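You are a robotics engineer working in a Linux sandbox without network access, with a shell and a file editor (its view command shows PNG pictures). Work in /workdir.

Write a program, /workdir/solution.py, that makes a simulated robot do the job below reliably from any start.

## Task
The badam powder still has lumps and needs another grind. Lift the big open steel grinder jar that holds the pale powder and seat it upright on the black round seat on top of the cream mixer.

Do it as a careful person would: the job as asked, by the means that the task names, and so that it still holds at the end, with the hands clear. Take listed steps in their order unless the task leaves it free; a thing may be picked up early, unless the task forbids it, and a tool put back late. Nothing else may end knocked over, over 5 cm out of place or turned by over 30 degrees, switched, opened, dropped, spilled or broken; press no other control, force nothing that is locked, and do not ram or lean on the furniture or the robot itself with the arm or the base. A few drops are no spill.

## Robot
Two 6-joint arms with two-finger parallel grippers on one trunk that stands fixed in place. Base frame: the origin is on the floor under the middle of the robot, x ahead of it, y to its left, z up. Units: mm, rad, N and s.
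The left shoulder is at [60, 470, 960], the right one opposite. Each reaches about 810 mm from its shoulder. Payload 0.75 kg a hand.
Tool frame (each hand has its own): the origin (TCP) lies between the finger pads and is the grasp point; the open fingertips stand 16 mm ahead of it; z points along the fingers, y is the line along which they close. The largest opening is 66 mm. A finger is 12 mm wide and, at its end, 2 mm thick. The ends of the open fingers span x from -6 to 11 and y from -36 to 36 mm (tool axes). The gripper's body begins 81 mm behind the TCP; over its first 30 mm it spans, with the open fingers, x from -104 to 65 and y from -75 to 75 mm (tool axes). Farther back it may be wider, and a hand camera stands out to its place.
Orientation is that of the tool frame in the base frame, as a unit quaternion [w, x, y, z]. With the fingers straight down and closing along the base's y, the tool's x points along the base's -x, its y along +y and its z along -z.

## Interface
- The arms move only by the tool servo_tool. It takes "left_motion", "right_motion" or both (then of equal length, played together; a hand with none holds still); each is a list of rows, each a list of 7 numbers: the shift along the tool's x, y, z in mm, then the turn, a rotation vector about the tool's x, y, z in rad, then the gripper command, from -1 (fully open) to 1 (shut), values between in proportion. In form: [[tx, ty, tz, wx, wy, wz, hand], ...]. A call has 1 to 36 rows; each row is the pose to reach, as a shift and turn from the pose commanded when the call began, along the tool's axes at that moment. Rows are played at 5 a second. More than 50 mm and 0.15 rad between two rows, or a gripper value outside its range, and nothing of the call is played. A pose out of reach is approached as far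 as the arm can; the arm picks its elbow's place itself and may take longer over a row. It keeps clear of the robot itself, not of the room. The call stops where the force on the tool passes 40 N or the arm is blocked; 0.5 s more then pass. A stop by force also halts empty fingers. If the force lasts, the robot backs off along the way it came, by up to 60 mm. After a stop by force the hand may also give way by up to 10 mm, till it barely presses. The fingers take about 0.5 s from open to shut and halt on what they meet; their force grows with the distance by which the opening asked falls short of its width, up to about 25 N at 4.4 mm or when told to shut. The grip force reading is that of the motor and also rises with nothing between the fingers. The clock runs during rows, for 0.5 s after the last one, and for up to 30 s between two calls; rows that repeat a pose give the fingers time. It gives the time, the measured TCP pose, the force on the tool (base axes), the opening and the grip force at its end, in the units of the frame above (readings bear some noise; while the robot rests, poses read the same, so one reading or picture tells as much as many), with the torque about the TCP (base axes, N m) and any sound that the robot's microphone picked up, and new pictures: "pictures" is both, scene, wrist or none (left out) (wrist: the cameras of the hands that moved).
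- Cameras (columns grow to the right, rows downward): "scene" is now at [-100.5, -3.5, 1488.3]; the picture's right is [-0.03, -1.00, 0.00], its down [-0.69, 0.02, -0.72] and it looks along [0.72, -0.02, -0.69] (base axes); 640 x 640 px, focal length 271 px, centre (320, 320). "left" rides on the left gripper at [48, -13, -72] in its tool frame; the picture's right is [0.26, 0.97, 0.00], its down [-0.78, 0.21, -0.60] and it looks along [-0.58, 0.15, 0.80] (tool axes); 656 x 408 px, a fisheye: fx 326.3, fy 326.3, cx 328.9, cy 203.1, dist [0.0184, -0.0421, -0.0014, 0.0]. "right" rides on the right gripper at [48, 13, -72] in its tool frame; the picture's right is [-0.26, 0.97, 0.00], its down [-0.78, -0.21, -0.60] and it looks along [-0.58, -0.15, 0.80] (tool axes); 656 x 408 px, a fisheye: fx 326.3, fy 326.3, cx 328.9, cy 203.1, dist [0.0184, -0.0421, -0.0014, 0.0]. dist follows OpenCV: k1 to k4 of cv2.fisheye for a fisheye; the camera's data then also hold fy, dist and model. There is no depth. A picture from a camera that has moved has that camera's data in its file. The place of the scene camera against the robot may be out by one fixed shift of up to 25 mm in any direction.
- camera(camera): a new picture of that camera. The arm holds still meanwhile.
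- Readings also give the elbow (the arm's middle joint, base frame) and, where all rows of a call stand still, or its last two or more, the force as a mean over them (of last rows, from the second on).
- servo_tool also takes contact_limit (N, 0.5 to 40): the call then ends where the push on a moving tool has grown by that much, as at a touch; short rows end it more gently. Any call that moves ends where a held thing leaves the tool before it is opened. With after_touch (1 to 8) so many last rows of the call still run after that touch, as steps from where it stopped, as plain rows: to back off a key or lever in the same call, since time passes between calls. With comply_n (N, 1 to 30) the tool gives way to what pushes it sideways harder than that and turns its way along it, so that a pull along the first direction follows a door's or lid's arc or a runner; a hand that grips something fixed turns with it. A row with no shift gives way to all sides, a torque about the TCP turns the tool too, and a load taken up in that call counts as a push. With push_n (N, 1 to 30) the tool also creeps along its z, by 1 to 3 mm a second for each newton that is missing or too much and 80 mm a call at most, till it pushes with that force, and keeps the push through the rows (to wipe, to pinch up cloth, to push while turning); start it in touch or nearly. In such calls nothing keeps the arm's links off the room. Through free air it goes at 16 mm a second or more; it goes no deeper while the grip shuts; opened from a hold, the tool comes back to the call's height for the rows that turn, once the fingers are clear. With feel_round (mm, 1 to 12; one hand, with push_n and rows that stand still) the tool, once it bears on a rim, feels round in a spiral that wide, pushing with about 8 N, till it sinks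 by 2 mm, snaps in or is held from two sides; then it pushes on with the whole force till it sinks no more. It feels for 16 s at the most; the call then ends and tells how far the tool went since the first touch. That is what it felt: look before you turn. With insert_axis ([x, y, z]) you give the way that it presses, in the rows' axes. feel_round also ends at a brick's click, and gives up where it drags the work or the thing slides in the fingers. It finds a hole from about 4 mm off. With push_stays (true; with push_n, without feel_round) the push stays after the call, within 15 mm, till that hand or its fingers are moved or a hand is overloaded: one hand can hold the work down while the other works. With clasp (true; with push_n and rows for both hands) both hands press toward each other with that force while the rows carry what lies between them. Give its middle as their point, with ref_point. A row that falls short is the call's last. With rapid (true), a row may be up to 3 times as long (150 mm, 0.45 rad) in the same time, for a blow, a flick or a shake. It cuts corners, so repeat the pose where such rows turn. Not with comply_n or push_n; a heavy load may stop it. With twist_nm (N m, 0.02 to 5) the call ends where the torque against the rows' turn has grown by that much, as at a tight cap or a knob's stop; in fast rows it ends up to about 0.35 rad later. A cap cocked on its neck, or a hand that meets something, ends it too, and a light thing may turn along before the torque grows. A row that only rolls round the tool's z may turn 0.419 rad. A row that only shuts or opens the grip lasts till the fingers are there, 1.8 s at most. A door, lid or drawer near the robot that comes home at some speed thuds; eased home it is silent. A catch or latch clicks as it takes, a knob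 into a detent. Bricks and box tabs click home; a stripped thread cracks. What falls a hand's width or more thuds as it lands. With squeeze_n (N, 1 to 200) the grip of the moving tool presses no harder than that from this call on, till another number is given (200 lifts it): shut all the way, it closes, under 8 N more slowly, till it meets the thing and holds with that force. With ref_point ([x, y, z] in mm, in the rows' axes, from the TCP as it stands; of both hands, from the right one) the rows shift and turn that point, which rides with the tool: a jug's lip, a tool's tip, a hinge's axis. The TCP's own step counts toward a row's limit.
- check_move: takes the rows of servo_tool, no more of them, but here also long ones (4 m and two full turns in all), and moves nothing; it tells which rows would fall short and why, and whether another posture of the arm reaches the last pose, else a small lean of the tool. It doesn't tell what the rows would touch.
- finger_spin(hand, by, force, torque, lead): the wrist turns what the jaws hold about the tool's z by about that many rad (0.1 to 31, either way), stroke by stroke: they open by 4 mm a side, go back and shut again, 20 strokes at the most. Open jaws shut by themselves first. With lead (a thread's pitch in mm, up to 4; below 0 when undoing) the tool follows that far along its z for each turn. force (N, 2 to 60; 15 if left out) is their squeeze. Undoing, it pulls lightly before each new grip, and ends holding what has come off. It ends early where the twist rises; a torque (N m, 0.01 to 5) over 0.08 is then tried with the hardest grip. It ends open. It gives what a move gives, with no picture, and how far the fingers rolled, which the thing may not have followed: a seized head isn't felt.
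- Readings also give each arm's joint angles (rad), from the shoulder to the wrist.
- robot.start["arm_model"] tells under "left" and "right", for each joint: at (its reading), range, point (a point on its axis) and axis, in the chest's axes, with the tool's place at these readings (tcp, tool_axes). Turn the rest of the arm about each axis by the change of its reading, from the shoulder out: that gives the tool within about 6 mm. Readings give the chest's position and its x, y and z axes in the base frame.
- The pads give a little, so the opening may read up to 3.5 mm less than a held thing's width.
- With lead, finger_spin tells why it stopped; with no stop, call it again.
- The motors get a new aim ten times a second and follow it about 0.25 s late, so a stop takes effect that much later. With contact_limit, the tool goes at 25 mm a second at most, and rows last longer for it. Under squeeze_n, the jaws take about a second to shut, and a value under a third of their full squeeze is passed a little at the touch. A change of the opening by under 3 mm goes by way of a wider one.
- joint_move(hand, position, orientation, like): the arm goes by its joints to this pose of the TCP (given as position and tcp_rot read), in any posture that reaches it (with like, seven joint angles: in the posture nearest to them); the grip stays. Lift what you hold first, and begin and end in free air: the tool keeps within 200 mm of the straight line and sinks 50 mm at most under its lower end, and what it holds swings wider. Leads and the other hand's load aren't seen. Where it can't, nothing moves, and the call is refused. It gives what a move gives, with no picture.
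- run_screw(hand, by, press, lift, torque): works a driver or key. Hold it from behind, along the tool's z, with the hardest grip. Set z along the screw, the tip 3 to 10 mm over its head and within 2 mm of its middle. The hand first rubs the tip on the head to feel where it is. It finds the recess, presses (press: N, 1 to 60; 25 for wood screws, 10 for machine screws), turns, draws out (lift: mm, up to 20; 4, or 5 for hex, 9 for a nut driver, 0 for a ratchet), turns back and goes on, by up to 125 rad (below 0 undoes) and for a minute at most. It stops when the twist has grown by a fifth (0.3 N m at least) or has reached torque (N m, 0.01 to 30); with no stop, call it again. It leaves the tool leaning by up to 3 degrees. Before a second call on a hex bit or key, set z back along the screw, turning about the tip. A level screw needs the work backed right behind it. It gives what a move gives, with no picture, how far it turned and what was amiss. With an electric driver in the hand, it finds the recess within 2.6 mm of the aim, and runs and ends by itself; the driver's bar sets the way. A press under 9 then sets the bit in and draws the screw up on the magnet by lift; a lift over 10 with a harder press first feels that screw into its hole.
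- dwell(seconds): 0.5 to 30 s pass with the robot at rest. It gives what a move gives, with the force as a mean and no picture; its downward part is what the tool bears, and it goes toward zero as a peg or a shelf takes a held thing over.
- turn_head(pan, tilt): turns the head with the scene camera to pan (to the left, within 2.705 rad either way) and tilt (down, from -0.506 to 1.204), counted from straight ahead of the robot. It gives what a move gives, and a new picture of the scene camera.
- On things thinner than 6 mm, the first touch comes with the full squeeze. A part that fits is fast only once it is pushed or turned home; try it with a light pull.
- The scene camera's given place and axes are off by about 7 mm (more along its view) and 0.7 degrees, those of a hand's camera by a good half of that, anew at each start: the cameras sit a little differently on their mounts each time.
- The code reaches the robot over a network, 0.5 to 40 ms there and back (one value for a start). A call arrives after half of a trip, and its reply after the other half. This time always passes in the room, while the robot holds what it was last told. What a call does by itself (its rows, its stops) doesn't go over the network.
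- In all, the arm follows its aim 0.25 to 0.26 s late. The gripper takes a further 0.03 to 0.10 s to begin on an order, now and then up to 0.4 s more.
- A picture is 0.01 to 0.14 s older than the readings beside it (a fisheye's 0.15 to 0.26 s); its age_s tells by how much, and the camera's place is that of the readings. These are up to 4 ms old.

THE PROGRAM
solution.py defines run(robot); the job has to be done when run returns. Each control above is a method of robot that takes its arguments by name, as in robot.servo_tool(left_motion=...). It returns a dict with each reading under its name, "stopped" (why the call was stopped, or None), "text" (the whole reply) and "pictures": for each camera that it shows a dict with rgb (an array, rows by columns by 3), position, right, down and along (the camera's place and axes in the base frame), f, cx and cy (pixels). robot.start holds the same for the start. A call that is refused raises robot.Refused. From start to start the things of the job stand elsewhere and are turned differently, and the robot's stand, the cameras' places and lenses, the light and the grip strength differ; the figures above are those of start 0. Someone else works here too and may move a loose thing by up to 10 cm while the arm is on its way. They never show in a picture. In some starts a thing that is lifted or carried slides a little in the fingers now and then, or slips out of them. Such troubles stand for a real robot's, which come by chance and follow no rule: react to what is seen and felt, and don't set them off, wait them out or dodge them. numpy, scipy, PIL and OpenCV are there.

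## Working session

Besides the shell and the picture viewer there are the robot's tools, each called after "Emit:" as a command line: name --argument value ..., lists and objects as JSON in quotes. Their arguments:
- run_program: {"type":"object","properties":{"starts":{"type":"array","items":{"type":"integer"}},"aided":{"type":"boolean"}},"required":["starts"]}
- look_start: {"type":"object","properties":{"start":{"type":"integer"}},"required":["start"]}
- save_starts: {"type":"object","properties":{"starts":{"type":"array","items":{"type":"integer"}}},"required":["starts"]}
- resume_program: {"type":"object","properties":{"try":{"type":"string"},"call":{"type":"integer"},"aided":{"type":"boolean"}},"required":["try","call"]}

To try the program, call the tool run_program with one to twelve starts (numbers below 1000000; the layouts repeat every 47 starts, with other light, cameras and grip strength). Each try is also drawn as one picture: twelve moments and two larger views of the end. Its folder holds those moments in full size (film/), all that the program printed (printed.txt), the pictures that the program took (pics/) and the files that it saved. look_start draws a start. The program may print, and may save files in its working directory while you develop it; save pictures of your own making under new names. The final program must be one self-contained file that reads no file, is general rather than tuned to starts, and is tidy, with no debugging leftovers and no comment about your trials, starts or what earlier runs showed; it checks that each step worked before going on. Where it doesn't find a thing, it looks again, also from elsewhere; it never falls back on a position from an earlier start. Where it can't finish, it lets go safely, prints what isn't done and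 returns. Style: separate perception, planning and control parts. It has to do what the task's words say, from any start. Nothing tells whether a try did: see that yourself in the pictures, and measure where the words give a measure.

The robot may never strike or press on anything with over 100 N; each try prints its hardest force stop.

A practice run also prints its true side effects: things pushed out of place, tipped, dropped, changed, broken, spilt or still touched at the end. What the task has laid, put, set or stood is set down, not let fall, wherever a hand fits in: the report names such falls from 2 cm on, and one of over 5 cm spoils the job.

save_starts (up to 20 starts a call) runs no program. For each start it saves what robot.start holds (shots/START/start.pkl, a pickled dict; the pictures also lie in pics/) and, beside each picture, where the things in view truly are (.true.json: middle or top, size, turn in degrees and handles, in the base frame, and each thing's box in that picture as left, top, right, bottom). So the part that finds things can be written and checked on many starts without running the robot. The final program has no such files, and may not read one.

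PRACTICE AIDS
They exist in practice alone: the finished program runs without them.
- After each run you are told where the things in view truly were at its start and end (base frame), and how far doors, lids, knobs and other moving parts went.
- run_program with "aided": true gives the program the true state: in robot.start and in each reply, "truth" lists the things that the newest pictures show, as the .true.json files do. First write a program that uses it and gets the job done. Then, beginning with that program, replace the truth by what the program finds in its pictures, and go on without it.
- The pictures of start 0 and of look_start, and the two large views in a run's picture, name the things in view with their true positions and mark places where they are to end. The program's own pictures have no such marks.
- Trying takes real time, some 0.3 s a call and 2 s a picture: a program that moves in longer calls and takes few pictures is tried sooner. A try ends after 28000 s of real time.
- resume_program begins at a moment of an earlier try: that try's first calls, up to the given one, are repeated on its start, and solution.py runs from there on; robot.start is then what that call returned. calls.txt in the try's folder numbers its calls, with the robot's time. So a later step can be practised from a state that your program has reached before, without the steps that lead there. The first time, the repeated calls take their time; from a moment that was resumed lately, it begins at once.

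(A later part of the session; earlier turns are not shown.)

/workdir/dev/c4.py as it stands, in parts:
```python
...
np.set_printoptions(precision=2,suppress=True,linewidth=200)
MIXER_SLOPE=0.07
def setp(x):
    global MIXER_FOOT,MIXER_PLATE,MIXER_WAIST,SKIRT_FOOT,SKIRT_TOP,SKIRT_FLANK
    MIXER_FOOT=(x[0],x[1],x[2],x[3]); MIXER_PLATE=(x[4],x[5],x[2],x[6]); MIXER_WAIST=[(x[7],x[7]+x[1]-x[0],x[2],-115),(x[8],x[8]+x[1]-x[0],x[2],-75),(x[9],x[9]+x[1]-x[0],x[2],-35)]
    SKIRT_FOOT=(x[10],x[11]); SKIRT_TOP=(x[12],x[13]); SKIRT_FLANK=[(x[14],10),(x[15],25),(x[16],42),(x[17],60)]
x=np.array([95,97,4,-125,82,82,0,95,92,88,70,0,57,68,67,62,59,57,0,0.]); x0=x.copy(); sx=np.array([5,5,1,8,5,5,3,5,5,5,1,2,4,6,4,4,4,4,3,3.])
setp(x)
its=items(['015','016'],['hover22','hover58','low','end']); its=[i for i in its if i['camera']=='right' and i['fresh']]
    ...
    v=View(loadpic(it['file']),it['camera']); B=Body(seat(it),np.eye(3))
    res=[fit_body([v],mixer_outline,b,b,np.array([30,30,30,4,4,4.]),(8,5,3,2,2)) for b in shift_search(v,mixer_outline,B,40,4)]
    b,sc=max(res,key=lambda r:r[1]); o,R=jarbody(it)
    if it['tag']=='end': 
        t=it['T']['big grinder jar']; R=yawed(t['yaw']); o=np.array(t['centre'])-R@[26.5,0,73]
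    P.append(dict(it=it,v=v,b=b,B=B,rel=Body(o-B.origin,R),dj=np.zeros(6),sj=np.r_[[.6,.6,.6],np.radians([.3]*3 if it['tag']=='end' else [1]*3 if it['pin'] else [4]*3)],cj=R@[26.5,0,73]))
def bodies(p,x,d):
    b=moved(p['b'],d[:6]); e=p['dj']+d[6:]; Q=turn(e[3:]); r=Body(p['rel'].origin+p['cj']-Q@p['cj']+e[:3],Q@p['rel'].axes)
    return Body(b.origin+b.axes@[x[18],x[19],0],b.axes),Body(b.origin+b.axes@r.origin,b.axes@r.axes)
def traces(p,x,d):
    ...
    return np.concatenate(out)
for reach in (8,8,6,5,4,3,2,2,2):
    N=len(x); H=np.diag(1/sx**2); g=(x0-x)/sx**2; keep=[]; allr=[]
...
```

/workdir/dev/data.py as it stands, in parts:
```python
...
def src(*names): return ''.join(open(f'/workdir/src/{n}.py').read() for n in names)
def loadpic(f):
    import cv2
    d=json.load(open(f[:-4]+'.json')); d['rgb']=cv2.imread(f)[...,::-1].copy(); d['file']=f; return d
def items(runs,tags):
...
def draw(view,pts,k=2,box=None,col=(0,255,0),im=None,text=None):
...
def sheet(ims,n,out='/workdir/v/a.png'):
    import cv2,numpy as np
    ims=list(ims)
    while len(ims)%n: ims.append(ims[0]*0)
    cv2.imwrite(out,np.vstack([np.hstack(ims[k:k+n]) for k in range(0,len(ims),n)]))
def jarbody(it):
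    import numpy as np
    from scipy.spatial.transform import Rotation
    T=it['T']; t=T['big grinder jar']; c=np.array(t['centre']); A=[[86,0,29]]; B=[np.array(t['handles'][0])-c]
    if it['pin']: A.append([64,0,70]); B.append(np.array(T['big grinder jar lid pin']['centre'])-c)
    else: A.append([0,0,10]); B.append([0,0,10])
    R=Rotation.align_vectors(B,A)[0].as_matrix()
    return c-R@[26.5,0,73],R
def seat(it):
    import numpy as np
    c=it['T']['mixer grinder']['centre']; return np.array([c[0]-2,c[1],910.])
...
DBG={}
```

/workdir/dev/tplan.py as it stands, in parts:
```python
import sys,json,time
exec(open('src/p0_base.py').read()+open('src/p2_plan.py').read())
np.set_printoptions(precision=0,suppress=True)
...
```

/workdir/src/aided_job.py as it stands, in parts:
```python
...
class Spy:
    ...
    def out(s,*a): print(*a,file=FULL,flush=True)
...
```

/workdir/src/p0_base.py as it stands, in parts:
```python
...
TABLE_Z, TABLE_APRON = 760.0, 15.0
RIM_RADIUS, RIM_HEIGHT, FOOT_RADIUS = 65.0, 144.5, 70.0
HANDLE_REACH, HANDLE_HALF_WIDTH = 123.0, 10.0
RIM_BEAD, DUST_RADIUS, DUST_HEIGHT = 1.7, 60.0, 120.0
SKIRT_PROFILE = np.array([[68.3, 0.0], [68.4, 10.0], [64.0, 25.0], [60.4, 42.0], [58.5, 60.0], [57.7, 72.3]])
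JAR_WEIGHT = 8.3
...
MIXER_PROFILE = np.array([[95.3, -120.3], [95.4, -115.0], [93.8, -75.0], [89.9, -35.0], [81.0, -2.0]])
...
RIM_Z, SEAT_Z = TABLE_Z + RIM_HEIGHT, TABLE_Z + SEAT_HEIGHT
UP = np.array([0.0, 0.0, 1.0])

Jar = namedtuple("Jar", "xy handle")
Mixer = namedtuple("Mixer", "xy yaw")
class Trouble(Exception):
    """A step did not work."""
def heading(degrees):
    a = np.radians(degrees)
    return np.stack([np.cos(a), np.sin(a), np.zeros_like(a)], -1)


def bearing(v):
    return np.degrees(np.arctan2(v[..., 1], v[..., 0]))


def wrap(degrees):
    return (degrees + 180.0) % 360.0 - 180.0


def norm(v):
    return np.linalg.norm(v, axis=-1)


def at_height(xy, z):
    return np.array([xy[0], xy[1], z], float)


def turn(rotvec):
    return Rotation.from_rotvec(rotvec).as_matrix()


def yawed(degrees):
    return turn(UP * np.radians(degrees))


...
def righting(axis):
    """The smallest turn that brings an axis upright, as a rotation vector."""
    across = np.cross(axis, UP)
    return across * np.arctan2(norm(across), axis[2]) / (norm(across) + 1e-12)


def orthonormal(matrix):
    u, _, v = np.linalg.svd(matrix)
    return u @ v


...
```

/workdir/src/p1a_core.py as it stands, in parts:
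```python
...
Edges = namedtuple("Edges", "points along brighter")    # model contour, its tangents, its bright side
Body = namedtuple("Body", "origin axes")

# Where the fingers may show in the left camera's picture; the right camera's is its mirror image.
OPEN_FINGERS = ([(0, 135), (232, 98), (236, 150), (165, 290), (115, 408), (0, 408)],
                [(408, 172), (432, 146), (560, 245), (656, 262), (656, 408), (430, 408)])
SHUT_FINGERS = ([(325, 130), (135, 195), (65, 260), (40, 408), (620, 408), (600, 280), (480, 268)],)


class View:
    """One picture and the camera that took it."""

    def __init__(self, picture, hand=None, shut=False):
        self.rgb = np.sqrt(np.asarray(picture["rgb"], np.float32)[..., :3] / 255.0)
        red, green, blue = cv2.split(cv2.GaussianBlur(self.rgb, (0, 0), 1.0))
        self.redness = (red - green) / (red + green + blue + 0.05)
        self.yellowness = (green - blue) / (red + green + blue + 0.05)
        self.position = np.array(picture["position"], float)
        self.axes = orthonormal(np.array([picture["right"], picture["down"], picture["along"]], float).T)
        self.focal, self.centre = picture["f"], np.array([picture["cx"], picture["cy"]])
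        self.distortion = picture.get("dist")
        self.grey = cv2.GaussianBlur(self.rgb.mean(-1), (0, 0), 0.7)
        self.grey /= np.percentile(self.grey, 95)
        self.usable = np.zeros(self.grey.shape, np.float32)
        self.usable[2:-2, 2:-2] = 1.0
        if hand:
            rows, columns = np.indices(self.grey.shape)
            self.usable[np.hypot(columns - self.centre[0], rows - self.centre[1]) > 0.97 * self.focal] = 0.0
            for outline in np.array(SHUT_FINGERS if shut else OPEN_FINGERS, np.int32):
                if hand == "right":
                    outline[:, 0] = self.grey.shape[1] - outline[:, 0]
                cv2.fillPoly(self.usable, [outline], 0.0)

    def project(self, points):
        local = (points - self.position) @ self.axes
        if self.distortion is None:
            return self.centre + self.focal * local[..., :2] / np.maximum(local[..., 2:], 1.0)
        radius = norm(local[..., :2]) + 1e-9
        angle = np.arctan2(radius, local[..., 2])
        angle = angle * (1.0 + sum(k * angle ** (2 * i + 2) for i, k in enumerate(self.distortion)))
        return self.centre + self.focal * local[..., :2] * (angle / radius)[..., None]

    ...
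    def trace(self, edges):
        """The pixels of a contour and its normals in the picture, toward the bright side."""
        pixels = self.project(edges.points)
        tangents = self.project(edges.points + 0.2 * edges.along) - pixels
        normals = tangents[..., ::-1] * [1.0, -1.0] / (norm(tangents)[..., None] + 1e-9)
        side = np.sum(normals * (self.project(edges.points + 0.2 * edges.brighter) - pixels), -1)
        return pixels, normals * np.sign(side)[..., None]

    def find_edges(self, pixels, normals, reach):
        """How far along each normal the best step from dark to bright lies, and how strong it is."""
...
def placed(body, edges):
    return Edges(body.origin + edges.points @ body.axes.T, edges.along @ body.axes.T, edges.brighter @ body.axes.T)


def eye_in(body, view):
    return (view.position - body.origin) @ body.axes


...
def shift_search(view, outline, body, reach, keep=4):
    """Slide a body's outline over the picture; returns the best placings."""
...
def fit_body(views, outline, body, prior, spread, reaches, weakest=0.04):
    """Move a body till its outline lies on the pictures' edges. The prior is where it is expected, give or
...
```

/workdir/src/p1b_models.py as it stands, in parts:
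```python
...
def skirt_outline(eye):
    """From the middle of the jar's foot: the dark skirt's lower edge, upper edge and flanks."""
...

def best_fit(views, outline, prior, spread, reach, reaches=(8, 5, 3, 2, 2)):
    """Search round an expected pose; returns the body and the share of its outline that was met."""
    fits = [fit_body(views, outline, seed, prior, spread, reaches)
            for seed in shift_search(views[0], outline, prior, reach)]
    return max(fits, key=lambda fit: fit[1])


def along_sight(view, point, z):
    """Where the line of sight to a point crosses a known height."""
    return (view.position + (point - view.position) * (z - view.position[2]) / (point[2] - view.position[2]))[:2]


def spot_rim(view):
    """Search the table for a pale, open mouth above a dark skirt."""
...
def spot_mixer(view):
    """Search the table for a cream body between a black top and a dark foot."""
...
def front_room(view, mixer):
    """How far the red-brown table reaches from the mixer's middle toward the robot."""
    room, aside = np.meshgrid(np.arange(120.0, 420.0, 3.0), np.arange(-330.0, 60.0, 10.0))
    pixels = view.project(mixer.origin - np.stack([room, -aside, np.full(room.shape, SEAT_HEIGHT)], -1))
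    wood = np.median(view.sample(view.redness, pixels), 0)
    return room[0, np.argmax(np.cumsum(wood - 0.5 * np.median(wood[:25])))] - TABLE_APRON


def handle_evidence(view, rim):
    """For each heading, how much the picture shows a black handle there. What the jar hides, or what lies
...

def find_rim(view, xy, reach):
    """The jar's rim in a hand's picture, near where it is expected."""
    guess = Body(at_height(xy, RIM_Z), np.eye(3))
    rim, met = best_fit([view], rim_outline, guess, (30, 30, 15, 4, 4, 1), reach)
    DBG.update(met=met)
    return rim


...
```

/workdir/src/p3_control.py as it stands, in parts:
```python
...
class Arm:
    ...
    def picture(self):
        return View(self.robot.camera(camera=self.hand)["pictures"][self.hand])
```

```bash
cd /workdir; python - <<'E'
s=open('src/p1b_models.py').read()
s=s[:s.index("def find_rim")]+'''def survey_table(view):
    """What the head camera tells. It is trusted for the jar's place against the mixer, less for their own."""
    mixer, rim = spot_mixer(view), spot_rim(view)
    jar_from_mixer = along_sight(view, rim.origin, mixer.origin[2] + RIM_Z - SEAT_Z) - mixer.origin[:2]
    return Survey(along_sight(view, rim.origin, RIM_Z), jar_from_mixer, bearing(mixer.axes[:, 0]),
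                  front_room(view, mixer), handle_evidence(view, rim))


def handle_heading(evidence):
    """The best heading, or None while another is nearly as likely."""
    best = int(np.argmax(evidence))
    rival = evidence[np.abs(wrap(np.arange(360.0) - best)) > 30.0].max()
    DBG.update(hbest=evidence[best], hrival=rival)
    return wrap(float(best)) if evidence[best] > max(rival, 0.05) + 0.1 else None


def find_rim(view, xy, reach):
    """The rim of the standing jar in a hand's picture."""
    return best_fit([view], rim_outline, Body(at_height(xy, RIM_Z), np.eye(3)), (30, 30, 15, 4, 4, 1), reach,
                    0.5, "the jar's rim")


def find_seat(view, mixer):
    return best_fit([view], mixer_outline, Body(at_height(mixer.xy, SEAT_Z), yawed(mixer.yaw)),
                    (30, 30, 25, 4, 4, 4), 50, 0.6, "the mixer")


def find_foot(views, expected, reach, leeway):
    """The jar's foot and axis, from its skirt in pictures from the side."""
    return best_fit(views, skirt_outline, expected, (leeway, leeway, 20, 8, 8, 1), reach, 0.4, "the jar's skirt")
'''
a=s.index("def best_fit"); b=s.index("def along_sight")
s=s[:a]+s[b:]
open('src/p1b_models.py','w').write(s)

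s=open('src/p1a_core.py').read()
s=s.replace('''# Where the fingers may show in the left camera's picture; the right camera's is its mirror image.
OPEN_FINGERS = (''','''# Where the open fingers may show in the left camera's picture; the right camera's is its mirror image.
OPEN_FINGERS = (''').replace("SHUT_FINGERS = ([(325, 130), (135, 195), (65, 260), (40, 408), (620, 408), (600, 280), (480, 268)],)\n","").replace("hand=None, shut=False","hand=None").replace("SHUT_FINGERS if shut else OPEN_FINGERS","OPEN_FINGERS").replace("        self.yellowness = (green - blue) / (red + green + blue + 0.05)\n","")
s=s.replace('''Body = namedtuple("Body", "origin axes")
''','''Survey = namedtuple("Survey", "jar_xy jar_from_mixer mixer_yaw front_room handle_evidence")
''')
s=s.replace('''    def project(self, points):''','''    def anchor(self, seen, known):
        """Correct the camera's pose so that a body seen in one pose is in its known one."""
        rotation = known.axes @ seen.axes.T
        self.position, self.axes = known.origin + rotation @ (self.position - seen.origin), rotation @ self.axes
        return self

    def project(self, points):''')
s+='''

def best_fit(views, outline, expected, spread, reach, least_met, name):
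    """Search up to reach pixels round an expected pose for the one where most of the outline is met."""
    body, met = max((fit_body(views, outline, seed, expected, spread, (10, 7, 5, 3, 2, 2))
                     for seed in shift_search(views[0], outline, expected, reach)), key=lambda fit: fit[1])
    DBG.update(met=met)
    if met < least_met:
        raise Trouble("%s is not seen where it should be" % name)
    return body
'''
s=s.replace("keep=4","keep=6")
open('src/p1a_core.py','w').write(s)
s=open('src/p0_base.py').read()
s=s.replace('''Jar = namedtuple(''','''Body = namedtuple("Body", "origin axes")
Jar = namedtuple(''').replace("RIM_BEAD, DUST_RADIUS, DUST_HEIGHT = 1.7, 60.0, 120.0\n","").replace("RIM_RADIUS, RIM_HEIGHT, FOOT_RADIUS = 65.0, 144.5, 70.0","RIM_RADIUS, RIM_BEAD, RIM_HEIGHT, FOOT_RADIUS = 65.0, 1.7, 144.5, 70.0")
s=s.replace('''def orthonormal(''','''def tilt_of(body):
    return np.degrees(norm(righting(body.axes[:, 2])))


def orthonormal(''')
open('src/p0_base.py','w').write(s)
E
cat > dev/c11.py <<'E'
from data import *
exec(src('p0_base','p1a_core','p1b_models','p2_plan'))
np.set_printoptions(precision=1,suppress=True,linewidth=200)
rng=np.random.default_rng(1)
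C={'left':np.array([48,-13,-72.]),'right':np.array([48,13,-72.])}; A={'left':orthonormal(np.array([[.26,.97,0],[-.78,.21,-.6],[-.58,.15,.8]]).T),'right':orthonormal(np.array([[-.26,.97,0],[-.78,-.21,-.6],[-.58,-.15,.8]]).T)}
for it in items(['015','016'],['view','pre']):
    h=it['camera']; v=View(loadpic(it['file']),h); o,R=jarbody(it); Rt=v.axes@A[h].T; p=v.position-Rt@C[h]; out=[]
    for k in range(3):
        try:
            r=find_rim(v,o[:2]+heading(rng.uniform(0,360))[:2]*(35 if it['tag']=='view' else 18),70); L=turn(righting(r.axes[:,2]))
            out.append('%s %.2f'%(p+L@(r.origin-p)-at_height(o,RIM_Z),DBG['met']))
        except Trouble: out.append('FAIL %.2f'%DBG['met'])
    print(it['run'],it['tag'],h,*out,sep=' | ')
prev=None
for it in items(['015','016'],['hover22','hover58','low','down','end']):
    if it['camera']!='right' or not it['fresh']: continue
    v=View(loadpic(it['file']),'right'); o,R=jarbody(it); s=seat(it); e=heading(rng.uniform(0,360))*12; m=Mixer((s+e)[:2],0.)
    try:
        t0=time.time(); b=find_seat(v,m); mm=DBG['met']; v.anchor(b,Body(s,np.eye(3)))
        j=find_foot([v],Body(o+heading(rng.uniform(0,360))*8+5*UP,np.eye(3)),30,20)
        print(it['run'],it['tag'],'met %.2f %.2f'%(mm,DBG['met']),j.origin-o,np.degrees(righting(j.axes[:,2])),np.degrees(righting(R[:,2])) if it['pin'] else it['T']['big grinder jar']['tilt'],end=' ')
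        if it['tag']=='hover58':
            j=find_foot([v,prev],Body(o+heading(rng.uniform(0,360))*8+5*UP,np.eye(3)),30,20); print('two',j.origin-o,np.degrees(righting(j.axes[:,2])),round(DBG['met'],2),end='')
        print(' t%.1f'%(time.time()-t0))
    except Trouble as t: print(it['run'],it['tag'],t,DBG['met'])
    prev=v
E
python dev/c11.py
```

```text
015_start18 | view | right | [ 2.7 -6.   7.7] 0.96 | [ 2.9 -6.   7.5] 0.97 | [ 2.9 -6.   7.5] 0.97
015_start18 | pre | right | [8.7 6.4 3.2] 0.54 | FAIL 0.44 | FAIL 0.37
015_start18 | view | left | [  5.8 -11.5 -14.6] 0.62 | [-5.6 -1.3 10.9] 0.89 | [-5.6 -1.3 10.8] 0.89
015_start18 | pre | left | [  7.2  -3.9 -13.5] 0.58 | [  5.9  -4.6 -14.1] 0.55 | [-5.4 -2.6  6.8] 0.87
015_start4 | view | left | [ 1.5 -6.9  1.4] 0.99 | [ 1.5 -7.   1.3] 0.99 | [ 1.5 -6.9  1.4] 0.99
015_start4 | pre | left | [ 4.3 -3.5 -2.7] 0.95 | [ 3.7 -1.3 -3.5] 0.95 | [ 4.5 -3.4 -2.9] 0.97
016_start1 | view | left | [-8.1 -1.5  8.8] 0.97 | [-8.2 -1.5  8.9] 0.98 | [-8.1 -1.5  8.6] 0.97
016_start1 | pre | left | [ 5.4 17.4  2.8] 0.82 | FAIL 0.13 | [12.1 14.1  1.1] 0.73
016_start1 | view | left | [-9.8 -0.9 10.2] 0.90 | [-9.8 -0.9 10.3] 0.90 | [-9.9 -0.9 10.5] 0.90
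016_start1 | pre | left | [ 2.6  4.  10.2] 0.89 | [ 3.   0.7 10.4] 0.73 | [ 9.8 -1.4 -3.6] 0.54
016_start14 | view | right | [ 6.4 -5.7  3.7] 0.97 | [ 6.4 -5.7  3.6] 0.97 | [ 6.4 -5.7  3.7] 0.96
016_start14 | pre | right | [ 3.7 -0.4  1.2] 0.75 | FAIL 0.33 | [ 3.7 -0.4  1.2] 0.75
016_start14 | view | left | [2.2 4.3 3. ] 0.97 | [2.2 4.2 3.2] 0.98 | [2.2 4.2 3.1] 0.98
016_start14 | pre | left | [8.2 3.6 1.7] 0.79 | [8.1 3.6 1.8] 0.82 | [ 14.3  -2.3 -14.4] 0.59
016_start17 | view | right | [-1.7 -3.4  4.9] 0.96 | [-1.7 -3.4  4.8] 0.96 | [-1.7 -3.4  4.8] 0.96
016_start17 | pre | right | [ 2.6 -1.2  4.1] 0.72 | [ 2.6 -1.2  4.1] 0.72 | [ 2.6 -1.2  4.1] 0.72
016_start17 | view | left | [6.2 8.5 4.2] 0.93 | [6.2 8.5 4.2] 0.93 | [6.2 8.5 4.2] 0.93
016_start17 | pre | left | [ 7.2 -5.9 -8.4] 0.54 | [2.5 6.6 2.1] 0.87 | [3.8 3.3 1.3] 0.76
016_start2 | view | left | [-5.2 -2.9  1. ] 1.01 | [-5.2 -2.9  1. ] 1.01 | [-5.2 -2.9  0.9] 1.01
016_start2 | pre | left | [ 5.8 13.8 -9.7] 0.70 | [ 5.8 13.8 -9.7] 0.70 | [-1.   6.7 -2. ] 0.99
016_start3 | view | left | [-2.  11.3  0. ] 0.97 | [-2.  11.4  0. ] 0.97 | [-2.  11.3  0. ] 0.97
016_start3 | pre | left | [ 1.1  4.8 -0.2] 0.65 | [  8.9   9.4 -15.3] 0.55 | [-2.4  8.7 -1.6] 0.88
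016_start6 | view | left | [  1.2 -11.9   5.6] 0.97 | [  1.1 -12.    5.7] 0.95 | [  1.2 -12.    5.6] 0.96
016_start6 | pre | left | [ -1.3 -12.4   0.8] 0.92 | [ -0.  -10.    3.4] 0.56 | FAIL 0.45
016_start8 | view | right | [-0.7 -4.6  2.2] 0.96 | [-0.8 -4.6  2.6] 0.96 | [-0.8 -4.6  2.7] 0.96
016_start8 | pre | right | [18.6  9.  -7.9] 0.50 | FAIL 0.34 | [18.6  9.  -7.9] 0.50
016_start8 | view | left | [-6.8 -8.5 10.4] 0.95 | [-6.8 -8.5 10.3] 0.95 | [-6.9 -8.6 10.5] 0.95
016_start8 | pre | left | [-0.2 -0.8  0.3] 0.72 | [ 2.6 -0.6 -4.8] 0.77 | [-0.6 -4.   5.4] 0.79
016_start9 | view | right | [-3.7 -2.   4. ] 1.04 | [-3.7 -1.9  3.9] 1.03 | [-3.7 -2.   4.1] 1.03
016_start9 | pre | right | [12.9  1.2 -3.5] 0.53 | [-0.1  0.   2.2] 0.78 | [-0.1  0.   2.2] 0.78
016_start9 | view | left | [3.  6.7 2.2] 0.93 | [3.2 6.9 2.3] 0.94 | [3.2 6.8 2.3] 0.94
016_start9 | pre | left | [ 4.1  4.  -1.1] 0.95 | FAIL 0.36 | [-2.5  5.3  1.4] 0.52
015_start18 low met 0.99 0.64 [-0.3 -4.9 -0.9] [-1.3  5.   0. ] 5  t0.3
015_start18 down met 0.98 0.48 [-4.9 -9.4 -4.7] [-2.3  3.9  0. ] 3  t0.3
015_start18 end met 1.00 0.61 [0.9 0.6 4.7] [ 0.3 -0.4  0. ] 0  t0.3
015_start4 low met 0.99 0.65 [-17.  -12.9   2.2] [-3.1  4.5  0. ] 6  t0.3
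015_start4 down met 0.99 0.72 [12.3 12.7  6. ] [ 1.3  3.4 -0. ] 4  t0.3
015_start4 end met 0.99 0.75 [15. 13.  5.] [-0.2 -0.4  0. ] 0  t0.3
016_start1 hover22 met 0.99 0.74 [-14.1   0.3   1.1] [-1.1  5.7  0. ] 6  t0.3
016_start1 hover58 met 1.01 0.67 [ -1.8 -10.5   2.1] [-0.6  6.4  0. ] 6 two [4.1 3.8 0.6] [-0.   5.9  0. ] 0.61 t0.4
016_start1 low met 1.00 0.58 [12.1 21.3  3.8] [ 0.5  0.9 -0. ] 4  t0.3
016_start1 down met 1.00 0.65 [7.1 9.3 4.4] [-1.7  3.2  0. ] 4  t0.3
016_start1 end met 0.98 0.75 [-10.5 -11.8   2.8] [ 0.3 -0.1  0. ] [ 1.7 -2.3  0. ]  t0.3
016_start17 hover22 met 0.98 0.72 [-18.2  -7.2   0.2] [ 0.8  3.4 -0. ] [-1.8  3.2  0. ]  t0.2
016_start17 hover58 met 1.00 0.74 [ -6.5 -21.1   2.2] [ 0.3  4.8 -0. ] [-2.2  3.4  0. ] two [ 0.4 -4.4 -0.1] [ 1.   4.1 -0. ] 0.64 t0.4
016_start17 low met 1.00 0.76 [ 9.4 16.3  6.7] [ 2.5 -0.   0. ] [-1.3 -0.4  0. ]  t0.3
016_start17 down met 1.00 0.79 [10.8 15.9  5.1] [ 2.1  0.  -0. ] [-0.1 -0.6  0. ]  t0.3
016_start17 end met 1.00 0.75 [ 9.6 15.   5.3] [ 0.4 -0.2  0. ] [-2.7 -0.6  0. ]  t0.3
016_start2 hover22 met 0.98 0.64 [ 1.  -3.3  0.9] [-0.9  4.8  0. ] 5  t0.3
016_start2 hover58 met 1.00 0.68 [ 4.1 -2.4  0.9] [-0.6  4.6  0. ] 5 two [ 4.3 -2.   0.8] [-0.6  4.7  0. ] 0.65 t0.4
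016_start2 low met 0.99 0.55 [-2.4 -9.6  1.3] [ 1.4  2.9 -0. ] 5  t0.3
016_start2 down met 1.00 0.56 [ 15.4   2.  -15.1] [ 3.6  4.3 -0. ] 4  t0.3
016_start2 end met 0.99 0.52 [-3.5 -5.  -4.5] [-0.4  2.5  0. ] [ 0.3  1.4 -0. ]  t0.3
016_start8 hover22 met 0.99 0.66 [ 1.1 -2.2 -0.2] [-3.   3.8  0. ] 5  t0.3
016_start8 hover58 met 1.00 0.67 [ -9.4 -14.2   0.7] [-2.5  3.8  0. ] 5 two [ 1.4 -2.1 -0.1] [-3.  4.  0.] 0.66 t0.4
016_start8 low met 1.00 0.58 [2.  3.4 3.4] [ 0.4 -0.3  0. ] 0  t0.3
016_start8 down met 1.00 0.58 [2.9 5.  2.9] [ 0.4  0.1 -0. ] 0  t0.3
016_start8 end met 1.00 0.56 [-0.   6.8  3.5] [ 0.2 -0.2  0. ] [ 1.6  2.5 -0. ]  t0.3
016_start9 hover22 met 1.00 0.74 [-16.2  -3.4   2.5] [ 0.9  3.2 -0. ] 4  t0.3
016_start9 hover58 met 1.00 0.73 [ -9.6 -14.2   1.4] [ 1.7  3.  -0. ] 4 two [ 2.9 -0.1 -0.5] [ 2.2  3.  -0. ] 0.58 t0.4
016_start9 low met 1.00 0.79 [ 9.2 16.6  5.8] [ 0.1  1.5 -0. ] 2  t0.3
016_start9 down met 1.00 0.64 [3.6 0.7 4.7] [ 0.2  2.1 -0. ] 3  t0.3
016_start9 end met 1.00 0.64 [4.8 1.  4.4] [ 0.6 -0.5  0. ] [ 0.  -3.2  0. ]  t0.3
```

```bash
cd /workdir; cat > dev/c12.py <<'E'
from data import *
exec(src('p0_base','p1a_core','p1b_models','p2_plan'))
np.set_printoptions(precision=1,suppress=True,linewidth=200)
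ims=[]
for it in items(['016_start17','016_start8','016_start9'],['hover22','end']):
    if it['camera']!='right' or not it['fresh']: continue
    v=View(loadpic(it['file']),'right'); o,R=jarbody(it); s=seat(it); m=Mixer(s[:2],0.)
    v.anchor(find_seat(v,m),Body(s,np.eye(3))); 
    if it['tag']=='end': R=np.eye(3); o=np.array(it['T']['big grinder jar']['centre'])-26.5*heading(it['T']['big grinder jar']['yaw'])-73*UP
    J=Body(o,R); J,met=fit_body([v],skirt_outline,J,J,(.5,.5,.5,3,3,1),(3,2,2))
    px,n=v.trace(placed(J,skirt_outline(eye_in(J,v)))); miss,st=v.find_edges(px,n,5); c=v.project(o+35*UP).astype(int); box=(c[0]-80,c[1]-62,c[0]+80,c[1]+62)
    im=draw(v,px,k=4,box=box,text=it['run']+it['tag']+' %.2f'%met); ims.append(draw(v,(px+miss[:,None]*n)[st>.04],k=4,box=box,col=(0,0,255),im=im))
sheet(ims,3)
E
python dev/c12.py
```

```text
(no output)
```

View /workdir/v/a.png

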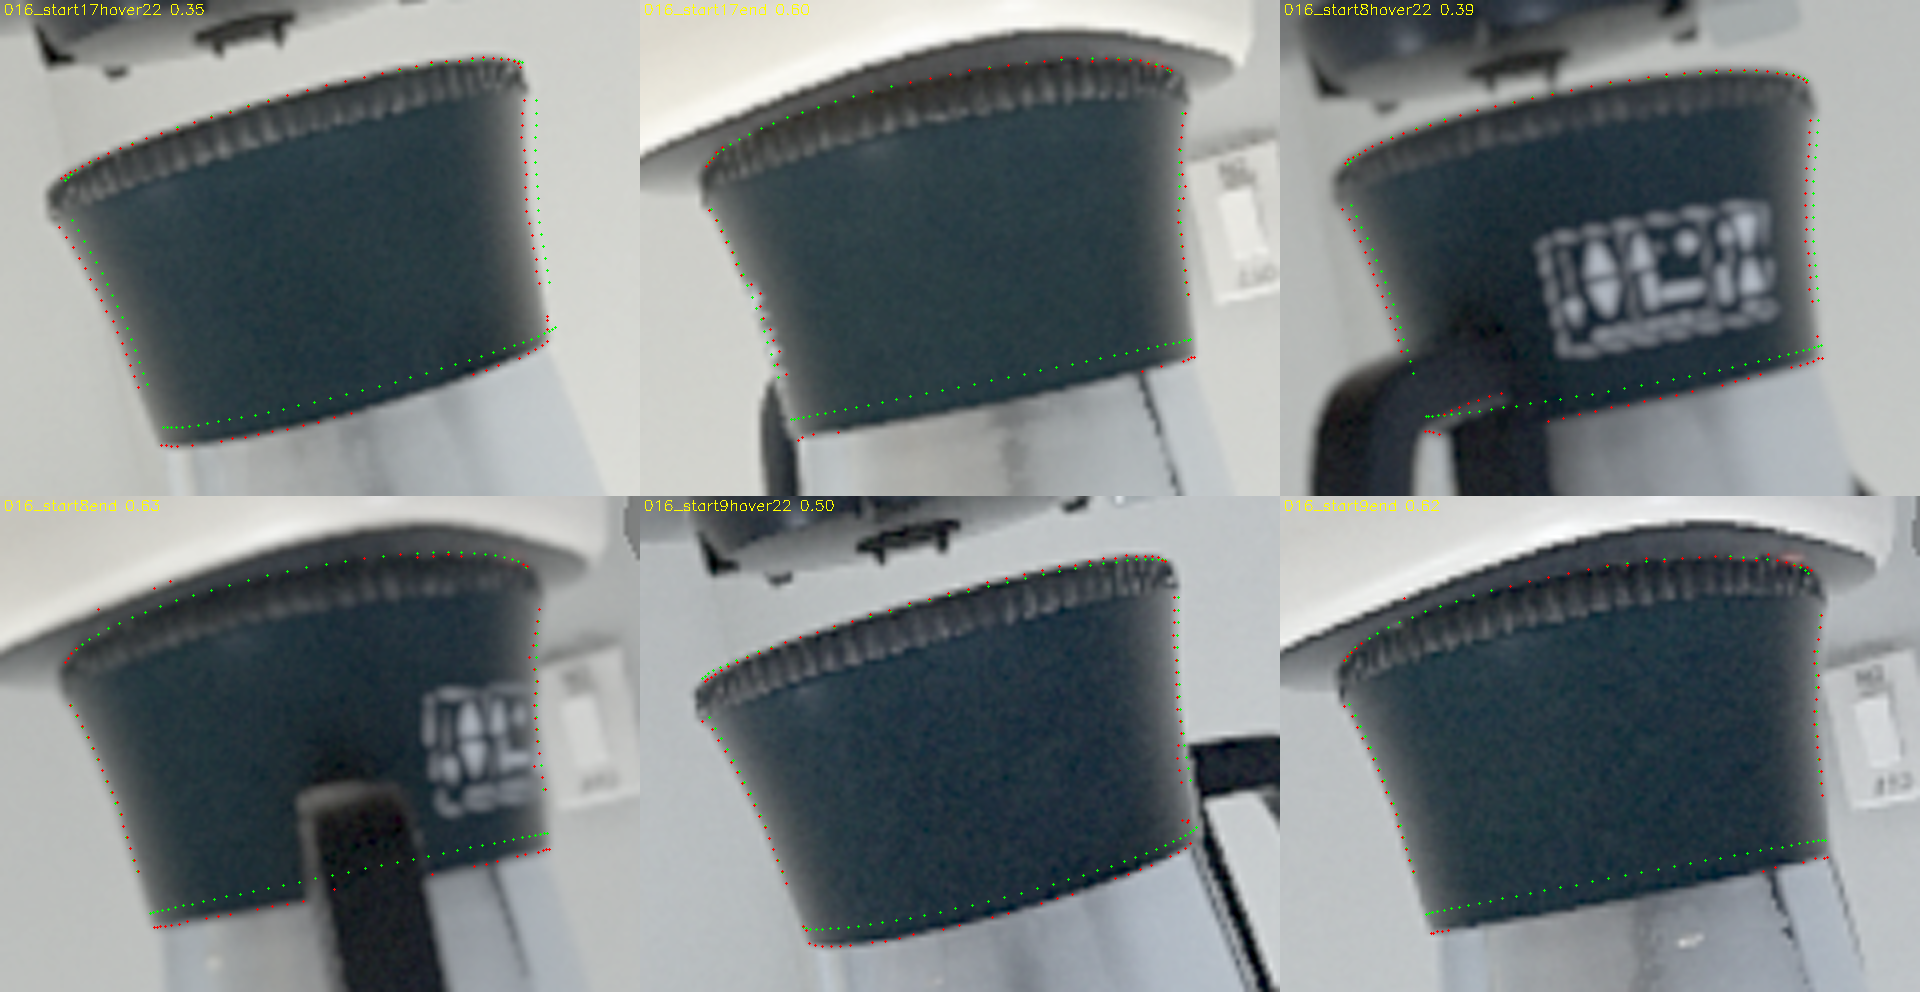

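```bash
cd /workdir; python - <<'E'
s=open('dev/c4.py').read()
a=s.index("MIXER_SLOPE"); b=s.index("setp(x)\nits")
s=s[:a]+'''def setp(x):
    global MIXER_PROFILE,SKIRT_PROFILE,MIXER_SQUARENESS
    MIXER_SQUARENESS=x[0]; MIXER_PROFILE=np.array([[x[1],x[2]],[x[3],-115],[x[4],-75],[x[5],-35],[x[6],x[7]]])
    SKIRT_PROFILE=np.array([[x[8],x[9]],[x[10],10],[x[11],25],[x[12],42],[x[13],66],[x[14],x[15]]])
x=np.array([3.5,95.3,-120.3,95.4,93.8,89.9,81,-2,68.3,0,68.4,64,60.4,58.3,58,77,0,0.]); x0=x.copy(); sx=np.array([.5,2,2,2,2,2,2,2,2,2,2,2,2,2,2,3,.01,.01])
'''+s[b:]
s=s.replace("x[18],x[19]","x[16],x[17]").replace("else [1]*3 if it['pin'] else [4]*3","else [4]*3").replace("for reach in (8,8,6,5,4,3,2,2,2)","for reach in (6,5,4,3,2,2,2)")
s=s.replace("    res=[fit_body([v],mixer_outline,b,b,np.array([30,30,30,4,4,4.]),(8,5,3,2,2)) for b in shift_search(v,mixer_outline,B,40,4)]\n    b,sc=max(res,key=lambda r:r[1]);","    b=find_seat(v,Mixer(B.origin[:2],0.));")
open('dev/c4.py','w').write(s)
E
python dev/c4.py | cut -c1-170
```

```text
6 [   3.51   95.06 -120.11   95.21   93.67   89.84   80.57   -2.02   67.86   -0.32   68.46   64.13   60.46   57.98   56.57   76.77   -0.      0.  ] 0.27
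5 [   3.51   95.03 -120.04   95.2    93.66   89.84   80.5    -2.02   67.85   -0.4    68.59   64.16   60.55   57.87   56.39   76.72   -0.      0.  ] 0.2
4 [   3.51   94.98 -120.03   95.17   93.64   89.82   80.44   -2.01   67.81   -0.38   68.66   64.2    60.58   57.88   56.34   76.77   -0.      0.  ] 0.16
3 [   3.52   94.83 -119.87   95.01   93.5    89.7    80.27   -2.02   67.71   -0.35   68.67   64.17   60.55   57.86   56.24   76.76   -0.      0.  ] 0.14
2 [   3.53   94.64 -119.7    94.84   93.36   89.57   80.05   -2.02   67.64   -0.28   68.67   64.16   60.53   57.85   56.16   76.81   -0.      0.  ] 0.12
2 [   3.53   94.63 -119.68   94.82   93.36   89.55   80.03   -2.02   67.62   -0.27   68.68   64.16   60.54   57.85   56.15   76.81   -0.      0.  ] 0.11
2 [   3.53   94.58 -119.62   94.78   93.31   89.51   79.99   -2.02   67.58   -0.28   68.66   64.13   60.51   57.82   56.13   76.77   -0.      0.  ] 0.11
[0.04 0.59 1.2  0.5  0.47 0.47 0.65 1.03 0.49 1.02 0.51 0.46 0.39 0.37 0.69 1.09 0.01 0.01]
015_start18 low 0.81 [ 9.57 -1.76  6.47] [ 2.57  1.79 -2.14] [-0.1  -0.19 -0.63] [-1.39 -1.32 -1.32]
015_start18 end 0.83 [ 8.99 -2.89  7.27] [ 2.97  1.69 -2.29] [-0.01 -0.06  0.  ] [-0.   -0.03 -0.  ]
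015_start4 low 0.78 [-1.87 -1.36  0.19] [ 0.74  0.75 -0.19] [-0.04 -0.03 -0.03] [-0.16  0.03 -0.02]
015_start4 end 0.74 [-2.07 -1.41  0.2 ] [ 0.74  0.58 -0.18] [-0.18  0.02 -0.08] [0.04 0.06 0.01]
016_start1 hover22 0.95 [ -1.91   5.48 -14.02] [0.47 3.22 0.86] [ 0.08 -0.12  0.02] [ 3.19 -3.15  0.08]
016_start1 hover58 0.9 [13.07 -6.6  17.97] [ 2.56  1.   -1.69] [-0.04  0.14  0.1 ] [ 2.3  -2.88  1.74]
016_start1 low 0.83 [13.26 -6.85 17.92] [ 2.57  1.03 -1.73] [0.05 0.07 0.11] [ 2.78 -2.77  1.86]
016_start1 end 0.92 [13.56 -6.6  17.7 ] [ 2.52  1.06 -1.61] [ 0.13 -0.03 -0.07] [ 0.03 -0.06  0.01]
016_start17 hover22 0.99 [  8.95 -11.96 -10.96] [-2.56  0.75  0.35] [-0.02 -0.03 -0.06] [-2.4  -0.99  0.26]
016_start17 hover58 0.95 [ 2.48 -2.4  -6.7 ] [-1.04  0.15  0.98] [0.09 0.01 0.21] [-3.01 -0.7   0.24]
016_start17 low 0.84 [ 2.23 -2.65 -6.51] [-0.97  0.05  0.89] [-0.17  0.06  0.01] [-2.84 -0.41 -1.94]
016_start17 end 0.95 [ 2.29 -3.13 -6.32] [-0.8   0.06  0.85] [-0.05 -0.12 -0.03] [0.   0.01 0.01]
016_start2 hover22 0.92 [-1.82  5.69 12.97] [ 0.6  -2.26  0.53] [-0.04 -0.05 -0.09] [-1.41 -3.73  0.53]
016_start2 hover58 0.91 [0.71 3.65 1.32] [-0.55 -2.06  0.04] [-0.    0.12  0.36] [-1.16 -4.02  0.03]
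016_start2 low 0.86 [0.87 3.8  1.27] [-0.56 -2.01  0.09] [0.   0.   0.01] [-1.25 -4.38 -0.05]
016_start2 end 0.91 [1.28 3.22 1.46] [-0.45 -2.01  0.12] [ 0.15 -0.05  0.08] [ 0.   -0.05 -0.02]
016_start8 hover22 0.94 [10.61 -6.6  -0.27] [-0.88  0.11 -1.11] [0.09 0.06 0.27] [-1.25 -0.94 -1.13]
016_start8 hover58 0.97 [ -1.16   3.96 -12.36] [-1.72  0.96  0.73] [0.17 0.19 0.42] [-1.01 -1.17 -0.98]
016_start8 low 0.9 [ -1.2    3.94 -12.02] [-1.63  0.94  0.79] [ 0.07  0.08 -0.02] [ 0.68 -0.27 -0.16]
016_start8 end 0.95 [ -1.2    3.66 -11.56] [-1.43  0.84  0.63] [-0.06  0.12 -0.26] [ 0.09 -0.    0.01]
016_start9 hover22 0.97 [  9.67  -9.81 -10.76] [-2.4  0.5  0.4] [-0.04  0.06 -0.07] [-0.38 -2.65 -0.73]
016_start9 hover58 0.99 [ -0.75   0.92 -11.09] [-1.14  0.58  1.18] [-0.01 -0.09 -0.06] [ 0.09 -3.05 -0.17]
016_start9 low 0.88 [ -0.85   0.83 -11.09] [-1.15  0.61  1.12] [-0.07 -0.17 -0.23] [ 0.12 -1.67 -1.51]
016_start9 end 0.99 [ -1.06  -0.04 -11.2 ] [-1.03  0.67  1.  ] [ 0.15 -0.23  0.02] [-0.06  0.01  0.02]
```

```bash
cd /workdir; python - <<'E'
import re
s=open('src/p0_base.py').read()
s=re.sub(r"SKIRT_PROFILE = .*","SKIRT_PROFILE = np.array([[67.7, -0.3], [68.7, 10.0], [64.2, 25.0], [60.6, 42.0], [57.9, 66.0], [56.2, 76.8]])",s)
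s=re.sub(r"MIXER_PROFILE = .*","MIXER_PROFILE = np.array([[94.8, -119.9], [95.0, -115.0], [93.5, -75.0], [89.7, -35.0], [80.3, -2.0]])",s)
open('src/p0_base.py','w').write(s)
s=open('src/p1a_core.py').read()
s=s.replace("keep=6","keep=3")
a=s.index("def best_fit")
s=s[:a]+'''def best_fit(views, outline, expected, spread, reach, least_met, name):
    """Search up to reach pixels round an expected pose, and nearer and farther, for the pose in which most
    of the outline is met."""
    sight = expected.origin - views[0].position
    seeds = [seed for farther in (0.0, -0.05, 0.05, -0.1, 0.1, -0.16, 0.16)
             for seed in shift_search(views[0], outline, Body(expected.origin + farther * sight, expected.axes), reach)]
    body, met = max((fit_body(views, outline, seed, expected, spread, (10, 7, 5, 3, 2, 2)) for seed in seeds),
                    key=lambda fit: fit[1])
    DBG.update(met=met)
    if met < least_met:
        raise Trouble("%s is not seen where it should be" % name)
    return body
'''
open('src/p1a_core.py','w').write(s)
E
time python dev/c11.py | grep -v view | cut -c1-170
```

```text
015_start18 | pre | right | FAIL 0.48 | FAIL 0.48 | FAIL 0.40
015_start18 | pre | left | [-4.1 -2.2  6. ] 0.75 | [-5.5 -2.6  6.8] 0.85 | [-5.4 -2.6  6.8] 0.87
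015_start4 | pre | left | [ 4.4 -3.5 -2.7] 0.97 | [ 3.7 -1.3 -3.5] 0.95 | [ 4.5 -3.4 -2.9] 0.97
016_start1 | pre | left | [ 5.4 17.4  2.8] 0.82 | [12.1 14.   1.1] 0.71 | [ 5.4 17.4  2.8] 0.82
016_start1 | pre | left | [ 2.6  4.  10.2] 0.90 | [ 2.6  4.  10.2] 0.89 | [ 2.6  4.  10.2] 0.89
016_start14 | pre | right | [ 3.7 -0.4  1.2] 0.75 | [ 3.7 -0.4  1.2] 0.75 | [ 3.7 -0.4  1.2] 0.75
016_start14 | pre | left | [8.2 3.6 1.7] 0.80 | [8.1 3.6 1.8] 0.82 | [8.2 3.6 1.7] 0.80
016_start17 | pre | right | [ 2.6 -1.2  4.1] 0.72 | [ 2.6 -1.2  4.1] 0.72 | [ 2.6 -1.2  4.1] 0.72
016_start17 | pre | left | [2.5 6.6 2.1] 0.87 | [2.5 6.6 2.1] 0.87 | [2.4 6.7 2.1] 0.87
016_start2 | pre | left | [-1.   6.7 -2. ] 0.99 | [-1.   6.7 -2. ] 0.99 | [-1.   6.7 -2. ] 0.99
016_start3 | pre | left | [-2.4  8.7 -1.7] 0.88 | [-1.6  6.6 -1. ] 0.94 | [-2.4  8.7 -1.6] 0.88
016_start6 | pre | left | [ -1.3 -12.4   0.8] 0.92 | [ -1.3 -12.4   0.8] 0.92 | [ -1.3 -12.4   0.8] 0.92
016_start8 | pre | right | [2.4 1.5 0.6] 0.58 | [18.6  9.  -7.9] 0.50 | [2.4 1.5 0.6] 0.58
016_start8 | pre | left | [-2.7 -1.2  4.6] 1.00 | [-2.7 -1.2  4.6] 1.00 | [-2.7 -1.2  4.6] 1.00
016_start9 | pre | right | [-0.1  0.   2.3] 0.79 | [-0.5 -0.1  3. ] 0.80 | [-0.1  0.   2.3] 0.79
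016_start9 | pre | left | [ 4.1  4.  -1.1] 0.95 | [ 4.1  4.  -1.1] 0.95 | [ 4.1  4.  -1.1] 0.95
015_start18 low met 0.99 0.88 [ 1.2 -3.1 -1.4] [-1.1  4.7  0. ] 5  t1.2
015_start18 down met 0.99 0.79 [ 1.6 -2.3  0.2] [ 0.1  3.5 -0. ] 3  t1.1
015_start18 end met 1.00 0.95 [-0.7 -1.1  0.7] [-0.3  0.3  0. ] 0  t1.1
015_start4 low met 0.99 0.85 [-0.6 -0.8  0.1] [-3.4  4.8  0. ] 6  t1.2
015_start4 down met 0.99 0.71 [36.1 21.6  2.2] [ 3.3  3.  -0. ] 4  t1.1
015_start4 end met 0.99 0.88 [-1.9 -1.   0.2] [-0.1 -0.2  0. ] 0  t1.0
016_start1 hover22 met 0.99 0.92 [ 5.2  3.9 -0.4] [-0.3  5.5  0. ] 6  t0.9
016_start1 hover58 met 1.01 0.95 [5.8 6.4 1.1] [-0.4  5.8  0. ] 6 two [ 4.4  4.  -0.2] [ 0.5  5.2 -0. ] 0.88 t1.4
016_start1 low met 1.00 0.76 [ 5.   5.6 -0. ] [-2.8  2.6  0. ] 4  t0.9
016_start1 down met 1.01 0.91 [ 3.8  4.3 -0.6] [-1.6  3.3  0. ] 4  t0.9
016_start1 end met 0.99 0.95 [ 3.3  2.8 -0.4] [-0.1  0.1  0. ] [ 1.7 -2.3  0. ]  t0.9
016_start17 hover22 met 1.00 1.00 [ 1.3 -3.3 -0.5] [ 0.6  3.9 -0. ] [-1.8  3.2  0. ]  t0.9
016_start17 hover58 met 1.00 0.92 [ 1.2 -3.8  0.7] [ 0.5  4.2 -0. ] [-2.2  3.4  0. ] two [ 1.1 -4.3  0.1] [ 1.1  4.3 -0. ] 0.93 t1.5
016_start17 low met 1.00 0.80 [27.2 31.9  6.4] [ 0.6  0.3 -0. ] [-1.3 -0.4  0. ]  t0.9
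016_start17 down met 1.00 0.76 [28.8 31.9  2.4] [ 1.2  0.1 -0. ] [-0.1 -0.6  0. ]  t1.0
016_start17 end met 1.00 0.93 [-0.5 -5.1  0.4] [-0.2 -0.   0. ] [-2.7 -0.6  0. ]  t0.9
016_start2 hover22 met 0.99 0.89 [ 2.9 -2.4  0.6] [-0.8  4.6  0. ] 5  t0.9
016_start2 hover58 met 1.00 0.86 [ 5.3 -0.7  0.8] [-0.4  4.5  0. ] 5 two [ 5. -1.  1.] [-0.6  4.6  0. ] 0.87 t1.4
016_start2 low met 0.99 0.76 [ 5.6 -1.5  0. ] [ 1.3  4.4 -0. ] 5  t0.9
016_start2 down met 0.99 0.68 [ 4.6 -2.3 -0.2] [ 2.2  3.4 -0. ] 4  t1.0
016_start2 end met 1.01 0.85 [-1.1  0.8  0.4] [-0.2  0.4  0. ] [ 0.3  1.4 -0. ]  t0.9
016_start8 hover22 met 1.00 0.90 [ 2.8 -1.5 -0.3] [-2.9  3.8  0. ] 5  t0.9
016_start8 hover58 met 1.00 0.93 [ 3.6  0.9 -0.4] [-2.9  3.9  0. ] 5 two [ 2.3 -1.5 -0.6] [-2.7  3.5  0. ] 0.92 t1.5
016_start8 low met 1.00 0.80 [ 1.4  2.4 -0.5] [-0.4  0.1  0. ] 0  t1.2
016_start8 down met 1.00 0.89 [-0.2  0.6 -1.4] [-0.   0.5  0. ] 0  t1.1
016_start8 end met 1.00 0.92 [-2.3  3.3 -0.7] [-0.3  0.1  0. ] [ 1.6  2.5 -0. ]  t1.1
016_start9 hover22 met 1.00 0.94 [ 3.  -0.3  0.3] [ 1.8  2.7 -0. ] 4  t1.1
016_start9 hover58 met 1.00 1.00 [ 3.1 -0.9  0.3] [ 1.8  3.1 -0. ] 4 two [ 4.1  0.3 -0.1] [ 2.1  3.6 -0. ] 0.89 t1.6
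016_start9 low met 1.00 0.77 [ 0.2 -1.9 -0.2] [-0.6  1.6  0. ] 2  t1.0
016_start9 down met 1.00 0.96 [ 2.1 -2.2  0.2] [ 0.1  2.2 -0. ] 3  t1.1
016_start9 end met 1.00 1.00 [ 3.1 -1.7  0.3] [ 0.2 -0.2  0. ] [ 0.  -3.2  0. ]  t1.0
real	1m24.317s
user	1m21.382s
sys	0m2.064s
```

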